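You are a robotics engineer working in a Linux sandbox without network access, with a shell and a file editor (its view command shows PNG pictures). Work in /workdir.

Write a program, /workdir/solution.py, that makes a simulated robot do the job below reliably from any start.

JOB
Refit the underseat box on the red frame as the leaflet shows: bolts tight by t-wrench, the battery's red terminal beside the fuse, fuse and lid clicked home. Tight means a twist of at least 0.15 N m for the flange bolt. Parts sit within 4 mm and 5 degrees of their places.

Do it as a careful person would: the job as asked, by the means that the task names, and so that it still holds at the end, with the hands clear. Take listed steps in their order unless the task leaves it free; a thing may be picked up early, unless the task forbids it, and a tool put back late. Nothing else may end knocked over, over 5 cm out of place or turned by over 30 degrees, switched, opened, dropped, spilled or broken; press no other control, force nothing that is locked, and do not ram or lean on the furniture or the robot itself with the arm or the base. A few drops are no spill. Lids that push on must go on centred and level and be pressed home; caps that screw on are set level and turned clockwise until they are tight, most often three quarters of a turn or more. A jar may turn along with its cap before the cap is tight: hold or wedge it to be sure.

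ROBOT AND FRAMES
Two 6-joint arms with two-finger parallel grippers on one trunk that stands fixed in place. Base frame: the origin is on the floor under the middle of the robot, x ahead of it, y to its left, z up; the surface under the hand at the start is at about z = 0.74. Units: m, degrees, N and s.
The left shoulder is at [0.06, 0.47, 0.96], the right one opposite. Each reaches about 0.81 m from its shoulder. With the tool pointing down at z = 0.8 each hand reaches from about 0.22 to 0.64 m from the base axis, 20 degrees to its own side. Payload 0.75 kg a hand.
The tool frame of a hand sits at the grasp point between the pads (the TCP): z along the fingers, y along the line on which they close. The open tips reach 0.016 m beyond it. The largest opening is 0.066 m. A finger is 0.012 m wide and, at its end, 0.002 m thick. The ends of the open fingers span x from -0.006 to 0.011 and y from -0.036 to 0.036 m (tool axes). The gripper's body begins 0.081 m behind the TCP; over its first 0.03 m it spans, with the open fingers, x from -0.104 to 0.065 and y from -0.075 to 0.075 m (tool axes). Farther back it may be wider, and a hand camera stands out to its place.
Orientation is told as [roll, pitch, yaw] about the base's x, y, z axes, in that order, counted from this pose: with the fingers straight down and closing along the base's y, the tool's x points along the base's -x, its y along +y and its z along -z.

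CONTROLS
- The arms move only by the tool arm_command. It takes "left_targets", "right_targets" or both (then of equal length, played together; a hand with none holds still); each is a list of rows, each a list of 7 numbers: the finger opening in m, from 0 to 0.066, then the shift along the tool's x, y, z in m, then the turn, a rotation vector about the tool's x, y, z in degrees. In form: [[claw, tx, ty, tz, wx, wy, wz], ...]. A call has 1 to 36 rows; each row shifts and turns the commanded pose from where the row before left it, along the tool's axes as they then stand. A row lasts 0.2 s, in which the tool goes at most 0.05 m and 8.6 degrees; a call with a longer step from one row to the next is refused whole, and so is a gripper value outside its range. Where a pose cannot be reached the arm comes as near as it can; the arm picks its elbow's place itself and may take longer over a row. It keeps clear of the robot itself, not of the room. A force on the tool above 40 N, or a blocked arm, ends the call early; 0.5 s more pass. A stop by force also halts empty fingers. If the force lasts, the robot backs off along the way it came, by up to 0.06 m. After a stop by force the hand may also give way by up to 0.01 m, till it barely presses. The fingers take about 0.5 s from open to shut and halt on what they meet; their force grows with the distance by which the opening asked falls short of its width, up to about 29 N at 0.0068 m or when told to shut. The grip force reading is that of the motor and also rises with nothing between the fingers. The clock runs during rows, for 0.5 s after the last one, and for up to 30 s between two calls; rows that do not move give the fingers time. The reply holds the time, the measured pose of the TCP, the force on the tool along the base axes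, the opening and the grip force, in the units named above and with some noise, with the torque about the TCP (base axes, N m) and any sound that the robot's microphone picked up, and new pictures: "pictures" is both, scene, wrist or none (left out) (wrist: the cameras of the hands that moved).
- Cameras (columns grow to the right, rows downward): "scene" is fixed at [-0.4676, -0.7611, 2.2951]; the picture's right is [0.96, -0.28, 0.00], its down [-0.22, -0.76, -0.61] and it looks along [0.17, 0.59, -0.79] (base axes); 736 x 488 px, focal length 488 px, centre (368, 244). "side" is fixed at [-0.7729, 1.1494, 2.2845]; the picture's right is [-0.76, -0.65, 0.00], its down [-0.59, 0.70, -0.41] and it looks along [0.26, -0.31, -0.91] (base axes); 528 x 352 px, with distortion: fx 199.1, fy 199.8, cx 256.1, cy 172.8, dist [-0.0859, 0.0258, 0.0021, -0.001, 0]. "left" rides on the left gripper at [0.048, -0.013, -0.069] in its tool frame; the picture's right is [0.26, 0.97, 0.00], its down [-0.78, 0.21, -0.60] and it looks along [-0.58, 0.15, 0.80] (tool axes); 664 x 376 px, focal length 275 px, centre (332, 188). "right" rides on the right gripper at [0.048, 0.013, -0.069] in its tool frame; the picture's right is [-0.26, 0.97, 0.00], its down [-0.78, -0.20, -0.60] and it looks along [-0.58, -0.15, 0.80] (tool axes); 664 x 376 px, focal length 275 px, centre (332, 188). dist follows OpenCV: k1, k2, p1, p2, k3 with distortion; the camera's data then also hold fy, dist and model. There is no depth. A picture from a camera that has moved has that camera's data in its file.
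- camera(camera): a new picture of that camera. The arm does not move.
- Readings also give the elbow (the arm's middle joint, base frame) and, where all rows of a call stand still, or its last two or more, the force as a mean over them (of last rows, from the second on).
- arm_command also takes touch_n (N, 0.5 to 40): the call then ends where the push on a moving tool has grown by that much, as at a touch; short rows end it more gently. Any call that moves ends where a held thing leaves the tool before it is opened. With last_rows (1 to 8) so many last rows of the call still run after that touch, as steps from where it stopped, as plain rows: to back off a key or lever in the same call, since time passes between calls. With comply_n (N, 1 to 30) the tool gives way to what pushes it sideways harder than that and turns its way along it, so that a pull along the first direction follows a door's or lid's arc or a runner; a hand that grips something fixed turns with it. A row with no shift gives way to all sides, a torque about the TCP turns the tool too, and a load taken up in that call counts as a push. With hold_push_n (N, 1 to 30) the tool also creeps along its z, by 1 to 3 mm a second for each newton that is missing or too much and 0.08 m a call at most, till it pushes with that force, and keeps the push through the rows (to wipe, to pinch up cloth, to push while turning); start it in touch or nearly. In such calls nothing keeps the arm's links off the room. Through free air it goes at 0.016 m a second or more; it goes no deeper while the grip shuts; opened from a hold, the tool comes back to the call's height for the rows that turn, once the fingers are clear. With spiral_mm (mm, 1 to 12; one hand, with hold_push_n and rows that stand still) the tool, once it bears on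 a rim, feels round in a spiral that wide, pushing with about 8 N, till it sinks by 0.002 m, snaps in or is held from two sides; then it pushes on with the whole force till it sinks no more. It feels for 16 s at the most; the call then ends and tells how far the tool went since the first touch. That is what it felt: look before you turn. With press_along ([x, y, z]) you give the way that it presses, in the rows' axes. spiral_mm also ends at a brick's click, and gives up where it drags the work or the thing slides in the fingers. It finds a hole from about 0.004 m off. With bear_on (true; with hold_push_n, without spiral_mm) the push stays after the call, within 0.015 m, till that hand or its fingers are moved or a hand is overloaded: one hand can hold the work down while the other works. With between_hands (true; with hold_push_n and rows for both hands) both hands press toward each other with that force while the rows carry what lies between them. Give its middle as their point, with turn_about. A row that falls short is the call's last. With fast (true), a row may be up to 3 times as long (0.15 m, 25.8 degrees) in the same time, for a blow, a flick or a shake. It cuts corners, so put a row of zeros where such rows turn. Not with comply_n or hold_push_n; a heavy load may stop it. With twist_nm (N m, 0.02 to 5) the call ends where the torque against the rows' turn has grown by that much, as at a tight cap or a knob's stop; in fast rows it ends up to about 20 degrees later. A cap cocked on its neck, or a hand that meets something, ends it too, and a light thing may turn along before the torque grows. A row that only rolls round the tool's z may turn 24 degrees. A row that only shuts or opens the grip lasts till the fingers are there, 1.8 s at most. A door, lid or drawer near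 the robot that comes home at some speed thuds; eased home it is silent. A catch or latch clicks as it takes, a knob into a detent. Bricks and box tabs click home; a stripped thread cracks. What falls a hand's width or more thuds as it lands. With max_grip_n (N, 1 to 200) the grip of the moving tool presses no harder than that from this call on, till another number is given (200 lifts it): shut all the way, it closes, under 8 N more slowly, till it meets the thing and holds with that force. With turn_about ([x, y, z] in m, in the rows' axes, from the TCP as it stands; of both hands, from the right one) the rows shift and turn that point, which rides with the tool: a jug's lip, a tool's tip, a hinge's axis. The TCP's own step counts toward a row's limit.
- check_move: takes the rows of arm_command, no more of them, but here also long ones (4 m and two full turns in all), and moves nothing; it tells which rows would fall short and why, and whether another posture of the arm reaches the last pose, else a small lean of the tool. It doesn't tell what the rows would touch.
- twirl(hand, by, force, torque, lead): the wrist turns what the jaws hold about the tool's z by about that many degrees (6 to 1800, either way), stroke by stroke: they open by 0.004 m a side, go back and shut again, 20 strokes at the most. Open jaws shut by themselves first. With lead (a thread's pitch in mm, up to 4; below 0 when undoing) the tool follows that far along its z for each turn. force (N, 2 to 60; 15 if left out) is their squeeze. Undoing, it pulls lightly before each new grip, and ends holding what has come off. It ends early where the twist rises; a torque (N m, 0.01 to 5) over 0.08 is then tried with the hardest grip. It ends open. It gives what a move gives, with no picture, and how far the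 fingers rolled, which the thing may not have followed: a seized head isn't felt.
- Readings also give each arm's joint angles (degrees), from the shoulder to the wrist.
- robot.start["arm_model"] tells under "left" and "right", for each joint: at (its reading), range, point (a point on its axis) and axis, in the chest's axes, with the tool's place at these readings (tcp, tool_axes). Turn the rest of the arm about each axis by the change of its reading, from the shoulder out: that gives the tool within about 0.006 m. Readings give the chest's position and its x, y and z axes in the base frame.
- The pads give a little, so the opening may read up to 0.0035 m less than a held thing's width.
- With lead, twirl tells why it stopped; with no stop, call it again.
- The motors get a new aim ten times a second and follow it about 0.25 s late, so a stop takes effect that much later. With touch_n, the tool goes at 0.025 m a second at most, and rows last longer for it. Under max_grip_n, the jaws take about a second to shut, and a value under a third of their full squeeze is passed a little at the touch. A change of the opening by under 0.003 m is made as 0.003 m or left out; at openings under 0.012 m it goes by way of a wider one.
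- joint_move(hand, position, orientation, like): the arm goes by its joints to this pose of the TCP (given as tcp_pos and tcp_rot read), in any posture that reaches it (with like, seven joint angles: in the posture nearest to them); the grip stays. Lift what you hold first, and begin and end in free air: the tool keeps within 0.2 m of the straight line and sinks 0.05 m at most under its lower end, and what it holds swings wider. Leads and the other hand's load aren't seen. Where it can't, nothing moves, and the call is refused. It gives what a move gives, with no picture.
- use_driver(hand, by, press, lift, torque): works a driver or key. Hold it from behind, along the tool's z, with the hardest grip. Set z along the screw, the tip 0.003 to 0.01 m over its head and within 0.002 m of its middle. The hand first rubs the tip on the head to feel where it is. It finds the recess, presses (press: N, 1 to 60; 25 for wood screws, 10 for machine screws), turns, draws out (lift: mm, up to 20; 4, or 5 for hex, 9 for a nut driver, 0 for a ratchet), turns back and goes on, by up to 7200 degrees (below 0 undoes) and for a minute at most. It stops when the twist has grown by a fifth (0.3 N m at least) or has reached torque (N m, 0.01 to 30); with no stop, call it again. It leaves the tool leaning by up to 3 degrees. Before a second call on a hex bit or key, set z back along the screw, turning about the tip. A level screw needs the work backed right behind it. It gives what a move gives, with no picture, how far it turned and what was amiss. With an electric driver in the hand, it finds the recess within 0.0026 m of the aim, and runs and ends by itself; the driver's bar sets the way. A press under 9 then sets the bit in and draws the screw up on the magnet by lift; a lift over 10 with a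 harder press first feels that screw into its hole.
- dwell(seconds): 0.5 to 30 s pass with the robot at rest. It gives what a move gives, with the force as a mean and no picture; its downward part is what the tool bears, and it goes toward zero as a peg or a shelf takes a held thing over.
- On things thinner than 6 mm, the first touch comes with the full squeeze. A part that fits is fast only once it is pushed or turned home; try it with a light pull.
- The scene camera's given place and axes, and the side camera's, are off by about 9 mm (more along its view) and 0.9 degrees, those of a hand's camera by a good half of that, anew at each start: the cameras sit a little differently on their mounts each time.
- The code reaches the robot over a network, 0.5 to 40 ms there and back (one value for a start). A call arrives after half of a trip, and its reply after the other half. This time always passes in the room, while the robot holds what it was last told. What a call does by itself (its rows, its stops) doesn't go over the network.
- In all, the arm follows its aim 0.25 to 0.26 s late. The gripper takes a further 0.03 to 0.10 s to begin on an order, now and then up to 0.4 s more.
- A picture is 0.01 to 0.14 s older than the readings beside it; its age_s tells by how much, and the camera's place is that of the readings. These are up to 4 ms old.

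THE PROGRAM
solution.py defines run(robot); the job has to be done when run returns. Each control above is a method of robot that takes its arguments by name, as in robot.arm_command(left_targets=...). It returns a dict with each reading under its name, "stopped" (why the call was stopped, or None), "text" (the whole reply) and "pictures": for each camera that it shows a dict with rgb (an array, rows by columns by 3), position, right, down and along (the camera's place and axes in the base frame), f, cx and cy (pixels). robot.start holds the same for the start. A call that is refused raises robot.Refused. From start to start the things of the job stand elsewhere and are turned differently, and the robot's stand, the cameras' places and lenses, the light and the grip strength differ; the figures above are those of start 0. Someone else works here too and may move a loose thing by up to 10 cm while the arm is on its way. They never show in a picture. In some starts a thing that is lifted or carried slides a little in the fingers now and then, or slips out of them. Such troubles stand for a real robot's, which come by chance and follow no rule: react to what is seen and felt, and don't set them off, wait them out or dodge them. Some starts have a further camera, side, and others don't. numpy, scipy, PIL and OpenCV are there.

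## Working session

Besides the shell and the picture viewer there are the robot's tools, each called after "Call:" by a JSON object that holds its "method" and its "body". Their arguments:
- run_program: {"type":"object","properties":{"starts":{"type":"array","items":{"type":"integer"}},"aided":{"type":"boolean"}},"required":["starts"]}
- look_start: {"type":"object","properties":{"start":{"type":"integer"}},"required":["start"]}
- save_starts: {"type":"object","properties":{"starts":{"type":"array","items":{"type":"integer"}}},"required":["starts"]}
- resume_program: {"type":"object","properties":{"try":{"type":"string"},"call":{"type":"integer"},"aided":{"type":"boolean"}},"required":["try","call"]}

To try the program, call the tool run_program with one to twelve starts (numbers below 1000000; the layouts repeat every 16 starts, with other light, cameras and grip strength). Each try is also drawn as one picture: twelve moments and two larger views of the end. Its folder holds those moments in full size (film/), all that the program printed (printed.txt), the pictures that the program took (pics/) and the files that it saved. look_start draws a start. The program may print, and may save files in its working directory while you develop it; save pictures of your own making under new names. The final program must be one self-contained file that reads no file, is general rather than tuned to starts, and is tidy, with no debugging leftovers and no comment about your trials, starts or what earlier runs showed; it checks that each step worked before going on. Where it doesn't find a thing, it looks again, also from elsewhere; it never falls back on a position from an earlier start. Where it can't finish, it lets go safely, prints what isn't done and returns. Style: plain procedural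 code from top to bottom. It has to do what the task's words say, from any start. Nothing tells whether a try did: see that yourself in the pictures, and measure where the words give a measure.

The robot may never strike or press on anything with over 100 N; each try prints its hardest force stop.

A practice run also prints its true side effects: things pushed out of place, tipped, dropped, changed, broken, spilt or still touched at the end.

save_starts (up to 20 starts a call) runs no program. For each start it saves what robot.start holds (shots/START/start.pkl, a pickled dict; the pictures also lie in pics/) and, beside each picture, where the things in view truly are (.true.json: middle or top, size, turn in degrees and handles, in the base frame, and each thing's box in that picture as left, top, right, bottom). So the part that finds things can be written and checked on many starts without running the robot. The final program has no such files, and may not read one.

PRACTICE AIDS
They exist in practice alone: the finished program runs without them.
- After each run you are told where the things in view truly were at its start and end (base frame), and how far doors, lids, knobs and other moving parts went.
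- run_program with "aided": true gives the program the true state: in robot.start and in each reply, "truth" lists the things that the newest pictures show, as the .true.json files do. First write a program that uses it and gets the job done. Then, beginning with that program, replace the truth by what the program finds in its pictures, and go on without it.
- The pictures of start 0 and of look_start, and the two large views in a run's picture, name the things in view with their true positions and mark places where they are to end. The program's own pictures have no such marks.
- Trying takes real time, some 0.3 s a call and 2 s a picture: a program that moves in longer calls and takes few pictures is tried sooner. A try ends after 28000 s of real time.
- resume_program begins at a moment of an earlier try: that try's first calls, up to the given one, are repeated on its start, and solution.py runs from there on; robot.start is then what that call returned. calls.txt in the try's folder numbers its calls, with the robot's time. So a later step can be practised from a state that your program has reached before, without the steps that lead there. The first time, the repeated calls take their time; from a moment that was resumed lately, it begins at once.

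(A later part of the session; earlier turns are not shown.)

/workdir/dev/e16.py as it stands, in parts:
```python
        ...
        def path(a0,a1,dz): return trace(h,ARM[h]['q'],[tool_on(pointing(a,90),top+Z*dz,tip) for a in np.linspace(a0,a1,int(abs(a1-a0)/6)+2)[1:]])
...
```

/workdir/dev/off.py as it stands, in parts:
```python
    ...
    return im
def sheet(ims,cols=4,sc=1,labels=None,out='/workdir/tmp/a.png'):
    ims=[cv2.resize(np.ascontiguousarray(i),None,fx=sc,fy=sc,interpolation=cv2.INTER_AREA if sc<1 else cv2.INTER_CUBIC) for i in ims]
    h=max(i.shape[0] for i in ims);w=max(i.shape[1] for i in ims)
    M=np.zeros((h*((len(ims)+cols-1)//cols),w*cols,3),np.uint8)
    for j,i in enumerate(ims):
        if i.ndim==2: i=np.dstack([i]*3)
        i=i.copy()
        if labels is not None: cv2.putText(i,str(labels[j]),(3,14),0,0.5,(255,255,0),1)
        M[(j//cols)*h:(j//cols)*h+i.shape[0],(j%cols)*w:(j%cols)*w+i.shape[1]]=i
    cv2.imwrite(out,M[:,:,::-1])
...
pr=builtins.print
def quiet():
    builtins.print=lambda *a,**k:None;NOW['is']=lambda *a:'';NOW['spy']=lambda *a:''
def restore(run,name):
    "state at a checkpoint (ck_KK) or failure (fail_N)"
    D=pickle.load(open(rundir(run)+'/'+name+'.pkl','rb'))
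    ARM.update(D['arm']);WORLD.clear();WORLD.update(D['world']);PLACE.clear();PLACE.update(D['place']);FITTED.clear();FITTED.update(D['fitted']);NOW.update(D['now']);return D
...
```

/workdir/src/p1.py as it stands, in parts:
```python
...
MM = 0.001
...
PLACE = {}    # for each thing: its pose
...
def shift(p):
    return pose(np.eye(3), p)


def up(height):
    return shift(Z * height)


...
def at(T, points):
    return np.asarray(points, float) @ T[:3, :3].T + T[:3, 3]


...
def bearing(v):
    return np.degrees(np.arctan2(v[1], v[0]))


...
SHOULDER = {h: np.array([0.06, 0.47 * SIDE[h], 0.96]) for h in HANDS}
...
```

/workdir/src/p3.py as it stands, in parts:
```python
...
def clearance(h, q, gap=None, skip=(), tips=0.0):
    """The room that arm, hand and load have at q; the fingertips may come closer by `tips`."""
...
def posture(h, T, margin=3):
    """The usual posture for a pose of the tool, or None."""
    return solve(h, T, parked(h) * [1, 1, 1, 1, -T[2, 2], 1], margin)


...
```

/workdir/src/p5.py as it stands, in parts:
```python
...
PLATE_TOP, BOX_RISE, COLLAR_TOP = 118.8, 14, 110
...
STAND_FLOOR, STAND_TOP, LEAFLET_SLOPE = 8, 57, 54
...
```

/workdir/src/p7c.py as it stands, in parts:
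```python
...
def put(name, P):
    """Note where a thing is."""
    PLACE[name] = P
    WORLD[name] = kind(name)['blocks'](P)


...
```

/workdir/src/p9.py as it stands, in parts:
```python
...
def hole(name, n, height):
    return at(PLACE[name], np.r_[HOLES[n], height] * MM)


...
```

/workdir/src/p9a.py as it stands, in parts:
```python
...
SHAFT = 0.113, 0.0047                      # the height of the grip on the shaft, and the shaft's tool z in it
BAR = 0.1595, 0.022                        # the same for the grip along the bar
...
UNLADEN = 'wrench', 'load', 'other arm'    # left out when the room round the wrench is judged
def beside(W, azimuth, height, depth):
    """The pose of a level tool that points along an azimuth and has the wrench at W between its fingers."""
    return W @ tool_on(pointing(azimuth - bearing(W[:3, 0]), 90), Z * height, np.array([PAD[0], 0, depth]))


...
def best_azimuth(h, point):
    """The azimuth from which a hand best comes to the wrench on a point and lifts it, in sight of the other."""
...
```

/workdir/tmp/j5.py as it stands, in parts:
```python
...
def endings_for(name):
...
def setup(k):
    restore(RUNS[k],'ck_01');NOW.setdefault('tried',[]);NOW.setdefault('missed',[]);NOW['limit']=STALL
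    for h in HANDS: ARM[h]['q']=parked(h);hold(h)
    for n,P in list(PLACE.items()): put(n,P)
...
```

```bash
cd /workdir; grep -n -B14 -A12 'stopped in row' runs/062_start6/debug.txt | grep -v 'twist\|torque against' | cut -c1-230 | head -60; grep -B6 -A3 'not where it was' runs/062_start6/debug.txt | cut -c1-200 | head -20
```

```text
118-   see bolt 4 [488.7 234.6 747.2] tilt 105.9 az -67.0 yaw 46.6 0.6 | TRUE off [ 1.5 -0.   0.3] yaw -132 tilt 106
119-   see battery [636.2 254.2 739.9] tilt 0.1 az 115.4 yaw -92.5 0.44 | TRUE off [ 1.2  0.3 -3.7] yaw -92 tilt 0
120-   see lid [627.5 407.4 740.4] tilt 0.1 az -171.7 yaw 92.8 0.4 | TRUE off [2.5 0.3 0.4] yaw 93 tilt 0
121-   pre bolt 4 left [488.5 235.  757.9] tilt 148.9 az -67.0 yaw 113.0 [ 0.1  0.4 -0.1] 0.35 | TRUE off [1.6 0.4 0.2] yaw -132 tilt 106
122-   settle True 0 [-0.4  0.3  0.4] [ 0.2 -0.2 -0.2]
123-   settle True 0 [-0.3 -0.1  0. ] [-0.1  0.1  0.1]
124-   put down bolt 4 [332.6  -4.7 747.8] tilt 106.0 az -100.0 yaw 80.0
125-   see bolt 4 [332.7  -6.4 746.5] tilt 108.3 az -100.2 yaw 19.8 0.53 | TRUE off [ 0.8  1.  -0.4] yaw -165 tilt 106
126-   pre bolt 4 right [330.7 -17.6 754.7] tilt 126.7 az 79.8 yaw -100.2 [1.3 0.1 0.1] 0.38 | TRUE off [ 2.1  1.1 -0.3] yaw -165 tilt 106
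127-   settle True 2 [0.1 0.  0.3] [ 0.2 -0.1 -0.4]
128-   settle True 0 [ 0.4 -0.5  1.2] [ 0.1  0.  -0.4]
129-   hold bolt 4 [-0.4 -0.1 -0.9] tilt 3.4 az 175.0 yaw 0.0 0.36 0.0126 tilt 105 | TRUE off [ 1.2  1.8 -0.5] yaw -173 tilt 104
130-   hold bolt 4 [1.7 0.1 0.4] tilt 1.7 az 163.7 yaw 0.0 0.47 0.0126 tilt 2 | TRUE off [ 0.1  0.8 -1.7] yaw -55 tilt 1
131-   settle True 1 [ 0.  -0.2 -0.7] [-0.2  0.1 -0.3]
132:   [532 arm_command] stopped in row 5 (right hand): the force on the tool passed its limit at 40 N (the readings are from after the stop); the commanded pose is now the measured one
133- ['traced', 'start_bolt', 'enter', 'line', 'follow', 'send']
134:Trouble: the right arm was stopped in row 5 (right hand): the force on the tool passed its limit at 40 N (the readings are from after the stop); the commanded pose is now the measured one
135-   put down bolt 4 [332.6  -4.7 747.8] tilt 106.0 az -100.0 yaw 80.0
136-   ring [0.3 0.6 1. ] 0.55
137-   see bolt 4 [333.1  -6.4 746.7] tilt 104.5 az -101.0 yaw 13.7 0.52 | TRUE off [ 1.2  1.1 -0.1] yaw -168 tilt 106
138-   pre bolt 4 right [331.1 -17.  755.7] tilt 130.5 az 79.0 yaw -101.0 [0.6 0.2 0.1] 0.36 | TRUE off [ 1.8  1.3 -0. ] yaw -168 tilt 106
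139-   settle True 3 [ 0.4 -0.2 -0. ] [-0.6 -0.3  0.3]
140-   settle False 2 [-0.3  1.2  1. ] [-0.2  0.3 -0. ]
141-   hold bolt 4 [-0.5  0.4 -0.7] tilt 4.4 az -63.0 yaw 0.1 0.4 0.0126 tilt 106 | TRUE off [ 2.2  2.  -0.4] yaw -170 tilt 106
142-   hold bolt 4 [ 0.3 -0.4 -0.4] tilt 3.6 az 135.1 yaw 0.1 0.48 0.0126 tilt 4 | TRUE off [ 0.9  0.6 -0.7] yaw -56 tilt 3
143-   settle False 6 [-0.8 -0.  -3.6] [-1.1 -0.4 -0.3]
144-   enter 0 0 0 [ 0.6 -0.2  0.7] tilt 0.3 az 178.3 yaw 0.1 | TRUE off [ 0.6  0.5 -0.7] yaw -56 tilt 0
145-   turned [0.7 0.3 0.5] tilt 0.4 az -129.9 yaw 50.1 | TRUE off [ 1.   0.2 -1. ] yaw -96 tilt 0
146-   started [0.  0.5 1. ] tilt 0.4 az 141.1 yaw 27.1 0.31 | TRUE off [ 0.3  0.4 -0.5] yaw -96 tilt 0
--
194-   wrench [496.9 182.5 868.8] tilt 0.7 az -77.3 yaw 145.8 0.47 | TRUE off [ 2.1 -0.4  2.8] yaw -34 tilt 0
195-   stroke 16 112 114 0.0064
196-   wrench [497.  182.2 870.2] tilt 1.4 az -78.2 yaw 77.6 0.5 | TRUE off [ 2.4 -1.7  4.2] yaw -101 tilt 0
197-   stroke 17 68 114 0.0056
198-   wrench [495.6 182.4 866.3] tilt 0.6 az -14.1 yaw 78.1 0.5 | TRUE off [1.4 0.2 0.3] yaw -101 tilt 0
199-   settle True 3 [ 0.8  0.2 -0.8] [0.1 0.1 0.1]
200-   wrench [498.8 180.3 942. ] tilt 1.5 az 167.1 yaw 139.1 0.43 | TRUE off [ 1.7 -0.3  0. ] yaw -41 tilt 1
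201-   watch [-0.2 -0.4 -0.2] 0.3 [np.float64(0.198)]
202-   wrench [497.9 182.2 899.3] tilt 0.2 az -160.3 yaw 143.4 0.47 | TRUE off [1.6 0.1 0.3] yaw -37 tilt 0
203-   settle False 6 [ 0.9 -0.9  1.2] [-0.3 -0.3  0.2]
204-   enter 0 0 0 [ 0.4 -1.1  0.2] tilt 0.1 az -56.0 yaw 0.3 | TRUE off [2.2 0.4 0.2] yaw -37 tilt 1
205-   wrench [497.4 182.8 869.5] tilt 2.4 az 4.0 yaw 148.4 0.31 | TRUE off [6.8 1.  3.4] yaw -37 tilt 1
206-   wrench [496.9 181.7 863. ] tilt 1.5 az 167.6 yaw 143.5 0.53 | TRUE off [ 0.8  0.1 -3. ] yaw -37 tilt 1
207-   settle True 3 [ 0.1 -0.  -0.7] [0.2 0.1 0.1]
208:   [768 arm_command] stopped in row 7 (left hand): the torque grew by the amount asked; the commanded pose is now the measured one
209-   pulled False 32 55 0.009 [-0.1, 0.01, 0.28]
210-   wrench [496.5 182.1 865.8] tilt 0.2 az 31.2 yaw 115.9 0.51 | TRUE off [ 1.8  0.3 -0.2] yaw -64 tilt 0
211-   tight? 1 28
212-   settle True 1 [ 0.1 -0.8  0.5] [ 0.  -0.3  0. ]
213-== step 8 tightening bolt 2 call 781 t 1665.8 cpu 239 pics 239 11:18:03
214-   sweep -103.19530452782261 46.804695472177386
215-   wrench [596.8 182.3 948. ] tilt 0.8 az 133.9 yaw 121.0 0.42 | TRUE off [ 1.1  0.1 -1. ] yaw -59 tilt 1
216-   watch [ 1.  -0.9 -0.3] 0.16 [np.float64(0.23)]
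217-   wrench [598.2 181.2 902.6] tilt 0.8 az -177.0 yaw 141.4 0.39 | TRUE off [ 2.1 -0.9 -0.4] yaw -38 tilt 0
218-   settle True 5 [-0.1  0.1  0.5] [-0.1  0.2  0. ]
219-   enter 0 0 0 [-0.7  0.7  2.1] tilt 0.3 az 20.4 yaw -0.1 | TRUE off [ 2.5 -0.6 -0.4] yaw -39 tilt 0
220-   wrench [596.5 181.7 868.7] tilt 0.8 az 166.9 yaw 140.9 0.56 | TRUE off [ 1.3  0.  -2.3] yaw -39 tilt 0
--
245-   wrench [595.7 182.7 870.1] tilt 1.0 az -63.0 yaw -37.6 0.46 | TRUE off [ 1.3 -0.6  3.1] yaw -38 tilt 0
246-   stroke 12 111 114 0.0067
== step 3 starting bolt 1 call 246 t 527.5 cpu 114 pics 94 11:06:58
   ring [-0.9  1.1 -0.5] 0.49
   see bolt 1 [390.2 273.3 748.7] tilt 177.1 az -28.9 yaw -72.0 0.75 | TRUE off [2.2 0.3 0.2] yaw 158 tilt 180
   see battery [636.5 253.5 740.1] tilt 0.2 az 118.9 yaw -92.7 0.49 | TRUE off [ 1.4 -0.4 -3.5] yaw -92 tilt 0
   pre bolt 1 left [398.2 275.  754.6] tilt 152.1 az -165.4 yaw -169.9 [ 0.3 -1.   0. ] 0.02 | TRUE off [ 2.5 -0.7  0.3] yaw 158 tilt 180
 ['traced', 'start_bolt', 'fetch', 'take']
Trouble: the bolt 1 is not where it was
   ring [-0.9  1.2 -0.5] 0.49
   see bolt 1 [400.5 265.  748.8] tilt 176.7 az -1.3 yaw -89.8 0.18 | TRUE off [12.5 -8.   0.3] yaw 158 tilt 180
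   speck bolt 1 [436. 343. 767.] [445.1 342.8 769.2] tilt 52.9 az 160.1 yaw 161.6 0.14 | none
--
   hold lid [ 0.  -0.  -3.8] tilt 0.6 az 91.1 yaw -0.1 0.44 0.0109 tilt 1 | TRUE off [ 2.3  0.8 -1.3] yaw -90 tilt 2
   settle False 8 [ 1.3 -1.7  2.7] [-0.3 -0.3 -0.1]
   [1567 arm_command] heard: snap
   press 4 [546.7 108.2 854. ] tilt 0.5 az -37.1 yaw -89.8 [-9.4, 8.8, 10.0] [-0.19, -0.43, -0.18]
== step -1 end call 1569 t 3249.7 cpu 327 pics 417 11:31:09
Done.
RESULT t 3257.2 cpu 327 calls 1572 pics 417 troubles ['the bolt 1 is not where it was', 'the right arm was stopped in row 5 (right hand): the force on the tool']
```

```bash
cd /workdir; export OMP_NUM_THREADS=1; grep -n -v settle runs/062_start0/debug.txt | sed -n '/starting bolt 1/,/starting bolt 2/p' | cut -c1-200; cat tmp/j8.py; python tmp/j8.py 062_start0 'short t-wrench' | head -20; cat tmp/j10.py
```

```text
48:== step 3 starting bolt 1 call 232 t 510.4 cpu 107 pics 90 11:06:44
49:   ring [-1.2  0.3  0.1] 0.5
50:   see bolt 1 [443.6 473.7 747.3] tilt 103.2 az 155.5 yaw -92.3 0.55 | TRUE off [ 2.  -0.5  0.4] yaw -140 tilt 106
51:   see battery [545.5 352.1 740. ] tilt 0.2 az -130.9 yaw -114.0 0.44 | TRUE off [ 1.4  0.  -3.6] yaw -114 tilt 0
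52:   see lid [598.2 505.3 740.6] tilt 0.1 az 50.6 yaw 168.9 0.44 | TRUE off [ 1.3 -0.7  0.6] yaw 169 tilt 0
53:   pre bolt 1 left [443.4 473.8 758.3] tilt 177.2 az 155.5 yaw 155.5 [-0.4  0.4 -0. ] 0.23 | TRUE off [ 1.6 -0.1  0.4] yaw -140 tilt 106
56:   put down bolt 1 [283.1   7.  747.8] tilt 106.0 az 80.0 yaw -100.0
57:   see bolt 1 [283.5   7.3 747.2] tilt 103.0 az 81.9 yaw -167.9 0.58 | TRUE off [ 0.5 -0.2  0.3] yaw 144 tilt 107
58:   pre bolt 1 left [285.   17.7 756.4] tilt 132.0 az -98.1 yaw 81.9 [-0.1  2.  -0.1] 0.34 | TRUE off [0.4 1.8 0.2] yaw 144 tilt 107
61:   hold bolt 1 [ 0.4  0.2 -0.9] tilt 0.5 az 32.0 yaw -0.0 0.36 0.0126 tilt 104 | TRUE off [0.9 0.9 0.5] yaw 153 tilt 102
62:   hold bolt 1 [ 0.1  0.  -0.7] tilt 1.3 az -107.8 yaw -0.0 0.49 0.0126 tilt 1 | TRUE off [ 1.4 -0.  -0.4] yaw -166 tilt 2
64:   enter 0 0 0 [ 0.5 -0.  -0.6] tilt 0.1 az 40.5 yaw 0.2 | TRUE off [ 2.2  1.  -1.4] yaw -166 tilt 0
65:   turned [ 0.8 -0.3 -0.7] tilt 0.4 az 159.8 yaw 5.1 | TRUE off [ 2.6  0.5 -1.4] yaw 154 tilt 0
66:   started [-1.  -0.8  0.2] tilt 0.5 az 64.6 yaw 34.2 0.4 | TRUE off [ 0.8 -0.  -0.6] yaw 154 tilt 0
67:== step 4 starting bolt 2 call 292 t 640.7 cpu 131 pics 107 11:08:25
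import sys;sys.path.insert(0,'/workdir/dev')
from off import *
V,L=load(sys.argv[1],lambda v:False);last=None
for v in V:
    for t in v.get('truth') or []:
        if t['name']==sys.argv[2]:
            k=(tuple(np.round(t['centre'],3)),round(t['yaw']),round(t['tilt']))
            if k!=last: pr(v['call'],v['hand'],v['t'],k)
            last=k
    if any(t['name']==sys.argv[2] for t in v.get('truth') or []): lastcall=v['call']
7 left 18.5 ((np.float64(0.395), np.float64(0.54), np.float64(0.83)), 0, 0)
249 left 557.2 ((np.float64(0.395), np.float64(0.541), np.float64(0.83)), 2, 1)
277 left 621.1 ((np.float64(0.313), np.float64(0.513), np.float64(0.75)), 134, 94)
import glob,re,collections
R=collections.defaultdict(list)
for f in sorted(glob.glob('/workdir/runs/06[0-9]*/debug.txt')):
    step='';seq=[]
    for l in open(f):
        if l.startswith('== step'): step=l.split()[3]+' '+l.split()[4]
        m=re.match(r'   enter (\S+) (\S+) (\S+) \[(.*?)\]',l)
        if m:
            v=list(map(float,m[4].split()));k=(m[1],m[2],m[3])
            if k==('0','0','0'): seq=[];R[step].append((f.split('/')[3],seq))
            seq.append((k,v))
for k,L in R.items():
    print(k,len(L));print('   first-time z',sorted(s[0][1][2] for _,s in L if len(s)==1))
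    for f,s in L:
        if len(s)>1: print('   ',f,' | '.join('%s,%s,%s z%.1f'%(*a,v[2]) for a,v in s))
```

```bash
cd /workdir; export OMP_NUM_THREADS=1; cat > tmp/k3.py <<'E'
import sys;sys.path.insert(0,'/workdir/dev')
from off import *
quiet()
D=restore('062_start9','fail_893')
h='right';point=np.r_[PLACE['bolt 3'][:2,3],hole('box',2,COLLAR_TOP)[2]];pr(point,bearing(point-SHOULDER[h]))
for az in bearing(point - SHOULDER[h]) + np.arange(-135, 136, 6):
    s=''
    for where in (SHAFT,BAR):
        T=beside(shift(point),az,*where);q=posture(h,T,4);q2=posture(h,T,-60)
        s+=' | %s %s %.3f'%('ok ' if q is not None else 'NO ',None if q2 is None else q2.round(),-1 if q2 is None else clearance(h,q2,0.066,UNLADEN))
    pr('%4.0f'%az,s)
E
python tmp/k3.py; grep -h sweep runs/06[0-2]*/debug.txt | grep -v traced | awk '{printf "%d ", $3-$2}'
```

```text
[ 0.3089 -0.2825  0.8638] 36.98144100145243
 -98  | NO  None -1.000 | NO  None -1.000
 -92  | NO  None -1.000 | NO  None -1.000
 -86  | NO  None -1.000 | NO  None -1.000
 -80  | NO  None -1.000 | NO  None -1.000
 -74  | NO  [ 63.  32. 100. -55. 123. 146.] 0.046 | NO  None -1.000
 -68  | ok  [ 65.  30. 104. -58. 119. 146.] 0.047 | NO  [ 67.  26. 100. -61. 125. 139.] 0.083
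 -62  | ok  [ 67.  28. 109. -60. 116. 147.] 0.047 | ok  [ 69.  24. 105. -63. 121. 139.] 0.083
 -56  | ok  [ 69.  26. 113. -63. 112. 147.] 0.047 | ok  [ 71.  21. 109. -65. 117. 139.] 0.083
 -50  | ok  [ 70.  23. 117. -66. 109. 148.] 0.047 | ok  [ 73.  18. 114. -68. 114. 140.] 0.083
 -44  | ok  [ 72.  21. 122. -69. 105. 149.] 0.047 | ok  [ 75.  15. 119. -70. 110. 141.] 0.083
 -38  | ok  [  73.   19.  126.  107. -102.  -30.] 0.047 | ok  [ 76.  12. 123. -73. 107. 141.] 0.083
 -32  | ok  [ 75.  16. 131. 104. -99. -29.] 0.047 | ok  [  78.    9.  128.  104. -103.  -38.] 0.083
 -26  | ok  [ 76.  14. 135. 100. -96. -27.] 0.047 | ok  [  79.    6.  133.  101. -100.  -37.] 0.083
 -20  | ok  [ 76.  11. 140.  95. -93. -26.] 0.048 | ok  [ 80.   3. 138.  97. -96. -36.] 0.083
 -14  | ok  [ 77.   9. 144.  90. -90. -24.] 0.046 | ok  [ 81.  -1. 142.  93. -93. -35.] 0.077
  -8  | ok  [ 77.   6. 148.  85. -87. -22.] 0.051 | ok  [ 81.  -4. 147.  89. -89. -34.] 0.070
  -2  | ok  [ 76.   4. 153.  78. -85. -20.] 0.049 | ok  [ 80.  -8. 151.  84. -85. -34.] 0.065
   4  | ok  [ 74.   1. 157.  71. -82. -18.] 0.053 | ok  [ 79. -12. 156.  78. -81. -33.] 0.063
  10  | ok  [ 71.  -1. 161.  62. -80. -15.] 0.049 | ok  [ 76. -17. 160.  70. -76. -32.] 0.042
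  16  | ok  [ 66.  -3. 164.  52. -77. -12.] 0.031 | ok  [ 72. -21. 163.  62. -69. -30.] 0.021
  22  | ok  [ 60.  -6. 167.  39. -75.  -9.] 0.016 | ok  [ 65. -26. 166.  50. -62. -27.] 0.003
  28  | ok  [ 52.  -7. 169.  24. -73.  -4.] 0.004 | ok  [ 55. -30. 169.  34. -53. -19.] -0.011
  34  | ok  [ 41.  -8. 170.   7. -71.   1.] -0.002 | ok  [ 43. -32. 170.  12. -47.  -5.] -0.019
  40  | ok  [ 31.  -8. 170. -10. -72.   7.] -0.002 | ok  [ 29. -32. 170. -15. -48.  13.] -0.019
  46  | ok  [ 21.  -7. 169. -27. -73.  12.] 0.004 | ok  [ 17. -30. 168. -37. -54.  27.] -0.011
  52  | ok  [ 13.  -5. 167. -42. -75.  16.] 0.016 | ok  [  7. -26. 166. -53. -62.  34.] 0.003
  58  | ok  [  6.  -3. 164. -54. -77.  19.] 0.031 | ok  [  1. -21. 163. -64. -70.  37.] 0.021
  64  | ok  [  2.  -1. 160. -64. -80.  22.] 0.047 | ok  [ -3. -16. 159. -72. -76.  39.] 0.042
  70  | ok  [ -1.   2. 156. -73. -82.  25.] 0.048 | ok  [ -6. -12. 155. -79. -81.  40.] 0.063
  76  | ok  [ -2.   4. 152. -80. -85.  27.] 0.046 | ok  [ -7.  -8. 151. -85. -86.  41.] 0.065
  82  | ok  [ -3.   7. 148. -86. -88.  29.] 0.051 | ok  [ -8.  -4. 146. -90. -89.  42.] 0.070
  88  | ok  [ -3.   9. 144. -92. -90.  31.] 0.049 | ok  [ -7.  -0. 142. -95. -93.  43.] 0.077
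  94  | ok  [ -3.  12. 139. -97. -93.  33.] 0.054 | ok  [ -7.   3. 137. -99. -97.  43.] 0.083
 100  | ok  [  -2.   14.  135. -101.  -96.   35.] 0.053 | ok  [  -6.    6.  132. -102. -100.   44.] 0.083
 106  | ok  [  -1.   16.  130. -105.  -99.   36.] 0.051 | ok  [  -4.   10.  128. -105. -103.   45.] 0.083
 112  | ok  [   0.   19.  126. -109. -102.   37.] 0.051 | ok  [  -3.   13.  123.   72.  107. -134.] 0.083
 118  | ok  [   2.   21.  121.   68.  106. -141.] 0.050 | ok  [  -1.   16.  118.   69.  110. -133.] 0.083
 124  | ok  [   3.   24.  117.   65.  109. -141.] 0.050 | ok  [   1.   18.  113.   66.  114. -133.] 0.083
 130  | ok  [   5.   26.  112.   62.  112. -140.] 0.050 | ok  [   3.   21.  109.   64.  118. -132.] 0.083
 136  | ok  [   7.   28.  108.   59.  116. -139.] 0.050 | ok  [   5.   24.  104.   62.  121. -132.] 0.083
 142  | ok  [   9.   30.  104.   56.  119. -139.] 0.050 | NO  [   7.   26.  100.   59.  125. -132.] 0.083
 148  | NO  [  11.   32.  100.   54.  123. -139.] 0.047 | NO  None -1.000
 154  | NO  None -1.000 | NO  None -1.000
 160  | NO  None -1.000 | NO  None -1.000
 166  | NO  None -1.000 | NO  None -1.000
 172  | NO  None -1.000 | NO  None -1.000
156 120 144 156 150 156 156 132 150 147 153 150 150 144 156 120 144 156 156 138 150 144 150 150 150 150 150 150 156 144 156 150 156 150 120 156 126 138 153 150 156 144 156 144 153 150 144 150 156 144 156 156 156 120 144 156 156 156 138 150 144 150 150 150 132 144 150 141 153 150 153 
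```

```bash
cd /workdir; export OMP_NUM_THREADS=1; cat > tmp/k4.py <<'E'
import sys;sys.path.insert(0,'/workdir/tmp')
from j5 import *
for k in range(16):
    setup(k);e,seat=endings_for('box');put('box',seat)
    pr(k,'frame',(PLACE['frame'][:2,3]*1000).round(),'stand',(PLACE['stand'][:2,3]*1000).round(),'dist',[int(1000*np.linalg.norm((hole('box',n,110)-SHOULDER['left' if n<2 else 'right'])[:2])) for n in range(4)],int(1000*np.linalg.norm((PLACE['stand'][:3,3]-SHOULDER['left'])[:2])))
E
python tmp/k4.py; grep -v settle runs/062_start9/debug.txt | tail -22 | cut -c1-200
cat > tmp/k3.py <<'E'
import sys;sys.path.insert(0,'/workdir/dev')
from off import *
quiet()
D=restore('062_start9','fail_914');pr([(n,{k:v for k,v in l.items()}) for n,l in D['loc']][2:])
h='left';point=at(PLACE['stand'], STAND_FLOOR * MM * Z);pr(point,bearing(point-SHOULDER[h]),best_azimuth(h,point))
for az in bearing(point - SHOULDER[h]) + np.arange(-100, 101, 10):
    s=''
    for z in (0,0.06,0.115):
        T=up(z)@beside(shift(point),az,*SHAFT);q=posture(h,T,4);q2=posture(h,T,-60)
        s+=' | %s %s %.3f'%('ok ' if q is not None else 'NO ',None if q2 is None else q2.round(),-1 if q2 is None else clearance(h,q2,0.066,UNLADEN))
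    pr('%4.0f'%az,s)
E
python tmp/k3.py
```

```text
0 frame [496.  50.] stand [396. 540.] dist [453, 541, 486, 620] 342
1 frame [ 544. -100.] stand [443. 391.] dist [581, 659, 441, 600] 391
2 frame [ 546. -100.] stand [445. 390.] dist [583, 660, 443, 602] 393
3 frame [495.  50.] stand [396. 540.] dist [453, 540, 486, 620] 343
4 frame [545. -51.] stand [446. 440.] dist [551, 633, 465, 617] 387
5 frame [595.   2.] stand [495. 492.] dist [563, 651, 535, 684] 435
6 frame [547.   0.] stand [450. 491.] dist [523, 610, 493, 639] 390
7 frame [495. -51.] stand [397. 440.] dist [512, 591, 422, 571] 337
8 frame [446.   0.] stand [348. 492.] dist [442, 522, 417, 552] 288
9 frame [ 393. -100.] stand [293. 390.] dist [480, 544, 311, 458] 245
10 frame [ 447. -100.] stand [349. 391.] dist [514, 584, 355, 507] 299
11 frame [493. -50.] stand [395. 440.] dist [511, 590, 422, 570] 336
12 frame [545.  49.] stand [444. 539.] dist [495, 585, 523, 662] 389
13 frame [494.  50.] stand [394. 540.] dist [452, 540, 486, 619] 341
14 frame [ 497. -150.] stand [397. 341.] dist [584, 655, 378, 539] 361
15 frame [496. -50.] stand [396. 440.] dist [512, 591, 424, 572] 337
Trouble: the right hand has no room to turn the wrench
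 ['traced', 'tighten', 'sweep']
Trouble: the right hand has no room to turn the wrench
 ['traced', 'tighten', 'sweep']
Trouble: the right hand has no room to turn the wrench
== step 11 the wrench back in its stand call 899 t 1917.2 cpu 278 pics 257 11:20:58
   wrench [360.6   2.4 932.5] tilt 0.5 az -121.5 yaw 92.4 0.39 | TRUE off [-1.8 -0.2 -1.6] yaw 92 tilt 1
   wrench [360.1   2.6 934.7] tilt 0.4 az -21.4 yaw 92.4 0.41 | TRUE off [-1.3  0.4  0.7] yaw 92 tilt 1
 ['traced', 'return_wrench', 'hover', 'go_above', 'travel']
Trouble: there is no free way for the left arm
 ['traced', 'return_wrench', 'hover', 'go_above', 'travel']
Trouble: there is no free way for the left arm
 ['traced', 'return_wrench', 'hover', 'go_above', 'travel']
Trouble: there is no free way for the left arm
 ['traced', 'return_wrench', 'hover', 'go_above', 'travel']
Trouble: there is no free way for the left arm
 ['traced', 'return_wrench', 'hover', 'go_above', 'travel']
Trouble: there is no free way for the left arm
== step -1 end call 919 t 2001.9 cpu 322 pics 261 11:22:16
== step -1 end call 922 t 2007.9 cpu 322 pics 261 11:22:18
Not done: tightening bolt 3, tightening bolt 4, the wrench back in its stand, the battery, the fuse, the lid
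RESULT t 2017.2 cpu 322 calls 925 pics 261 troubles ['the right hand has no room to turn the wrench', 'the right hand has no room to turn the wrench', 'the right hand has no room to turn the wrench', 
[('hover', {'h': 'left', 'point': array([0.2927, 0.3901, 0.748 ]), 'azimuth': np.float64(-108.93718962521471), 'height': 0.115}), ('go_above', {'h': 'left', 'T': array([[ 0.0014,  0.9459, -0.3245,  0.2944],
       [ 0.0042, -0.3245, -0.9459,  0.395 ],
       [-1.    , -0.    , -0.0044,  0.8019],
       [ 0.    ,  0.    ,  0.    ,  1.    ]]), 'height': 0.115, 'q': array([ 20.8875,  51.179 , 121.1162, 130.6495, -98.2324,  -8.7367])}), ('travel', {'h': 'left', 'q': array([ 20.8692,  28.425 , 128.8541, -51.4517, 100.8709, 159.4016]), 'heavy': False, 'margin': 0.006, 'lean': 25})]
[0.2927 0.3901 0.748 ] -18.937189625214714 -108.93718962521471
-119  | ok  [ 17.  41. 121. -45. 107. 164.] 0.032 | ok  [ 17.  30. 123. -47. 113. 157.] 0.070 | ok  [ 17.  20. 124. -50. 119. 150.] 0.087
-109  | ok  [  21.   39.  126.  130. -103.  -14.] 0.039 | ok  [ 21.  27. 129. -52. 108. 159.] 0.058 | ok  [ 21.  17. 129. -54. 114. 150.] 0.076
 -99  | ok  [ 25.  38. 132. 125. -99. -11.] 0.039 | ok  [  25.   25.  135.  123. -104.  -19.] 0.045 | ok  [ 25.  14. 136. -59. 110. 151.] 0.057
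 -89  | ok  [ 29.  37. 139. 119. -96.  -7.] 0.029 | ok  [  29.   23.  142.  118. -101.  -17.] 0.044 | ok  [ 29.  10. 142. -64. 106. 152.] 0.040
 -79  | ok  [ 32.  37. 145. 112. -93.  -2.] 0.012 | ok  [ 32.  21. 148. 112. -97. -13.] 0.029 | ok  [  32.    6.  149.  111. -102.  -26.] 0.029
 -69  | ok  [ 36.  37. 151. 105. -91.   5.] -0.005 | ok  [ 36.  19. 155. 106. -95.  -8.] 0.015 | ok  [ 36.   2. 155. 105. -99. -24.] 0.015
 -59  | ok  [ 38.  40. 157.  98. -91.  14.] -0.028 | ok  [ 38.  19. 162.  98. -93.  -2.] 0.008 | ok  [ 38.  -2. 162.  97. -96. -22.] 0.008
 -49  | ok  [ 39.  44. 163.  89. -94.  24.] -0.028 | ok  [ 39.  20. 168.  89. -94.   5.] 0.009 | ok  [ 38.  -7. 169.  89. -93. -21.] 0.009
 -39  | ok  [  35.   53.  168.   79. -103.   37.] -0.028 | ok  [ 35.  24. 175.  76. -98.  16.] -0.022 | NO  [ 35. -13. 176.  76. -89. -19.] -0.022
 -29  | ok  [  21.   64.  171. -114.  125. -134.] -0.053 | NO  None -1.000 | NO  None -1.000
 -19  | NO  None -1.000 | NO  None -1.000 | NO  None -1.000
  -9  | ok  [-65.  62. 171. 113. 120. 130.] -0.053 | NO  None -1.000 | NO  None -1.000
   1  | ok  [ -76.   51.  167.  -79. -101.  -40.] -0.028 | ok  [-76.  23. 174. -77. -97. -19.] -0.022 | NO  [-76. -12. 175. -77. -89.  14.] -0.022
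  11  | ok  [-79.  43. 162. -89. -93. -28.] -0.028 | ok  [-79.  19. 167. -89. -93.  -9.] 0.009 | ok  [-79.  -6. 168. -89. -93.  16.] 0.009
  21  | ok  [-78.  39. 156. -97. -91. -17.] -0.028 | ok  [-78.  19. 161. -98. -93.  -2.] 0.008 | ok  [-78.  -1. 161. -97. -96.  18.] 0.008
  31  | ok  [ -75.   37.  150. -105.  -91.   -9.] -0.028 | ok  [ -75.   19.  154. -105.  -95.    4.] 0.013 | ok  [ -75.    3.  154. -104.  -99.   19.] 0.015
  41  | ok  [ -72.   37.  144. -112.  -93.   -3.] -0.028 | ok  [ -72.   21.  147. -112.  -98.    9.] 0.019 | ok  [ -72.    7.  148. -110. -103.   21.] 0.029
  51  | ok  [ -68.   37.  138. -118.  -96.    3.] -0.028 | ok  [ -68.   23.  141. -117. -101.   12.] 0.028 | ok  [ -68.   11.  141.   65.  107. -157.] 0.040
  61  | ok  [ -64.   38.  131. -124. -100.    6.] -0.028 | ok  [ -64.   25.  134.   57.  105. -165.] 0.032 | ok  [ -64.   14.  135.   60.  111. -156.] 0.057
  71  | ok  [ -60.   39.  125. -129. -103.    9.] 0.001 | ok  [ -60.   28.  128.   52.  109. -164.] 0.032 | ok  [ -60.   18.  128.   55.  115. -155.] 0.071
  81  | ok  [ -56.   41.  120.   46.  108. -169.] 0.012 | ok  [ -56.   30.  122.   48.  113. -162.] 0.037 | ok  [ -56.   21.  123.   50.  119. -155.] 0.071
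```

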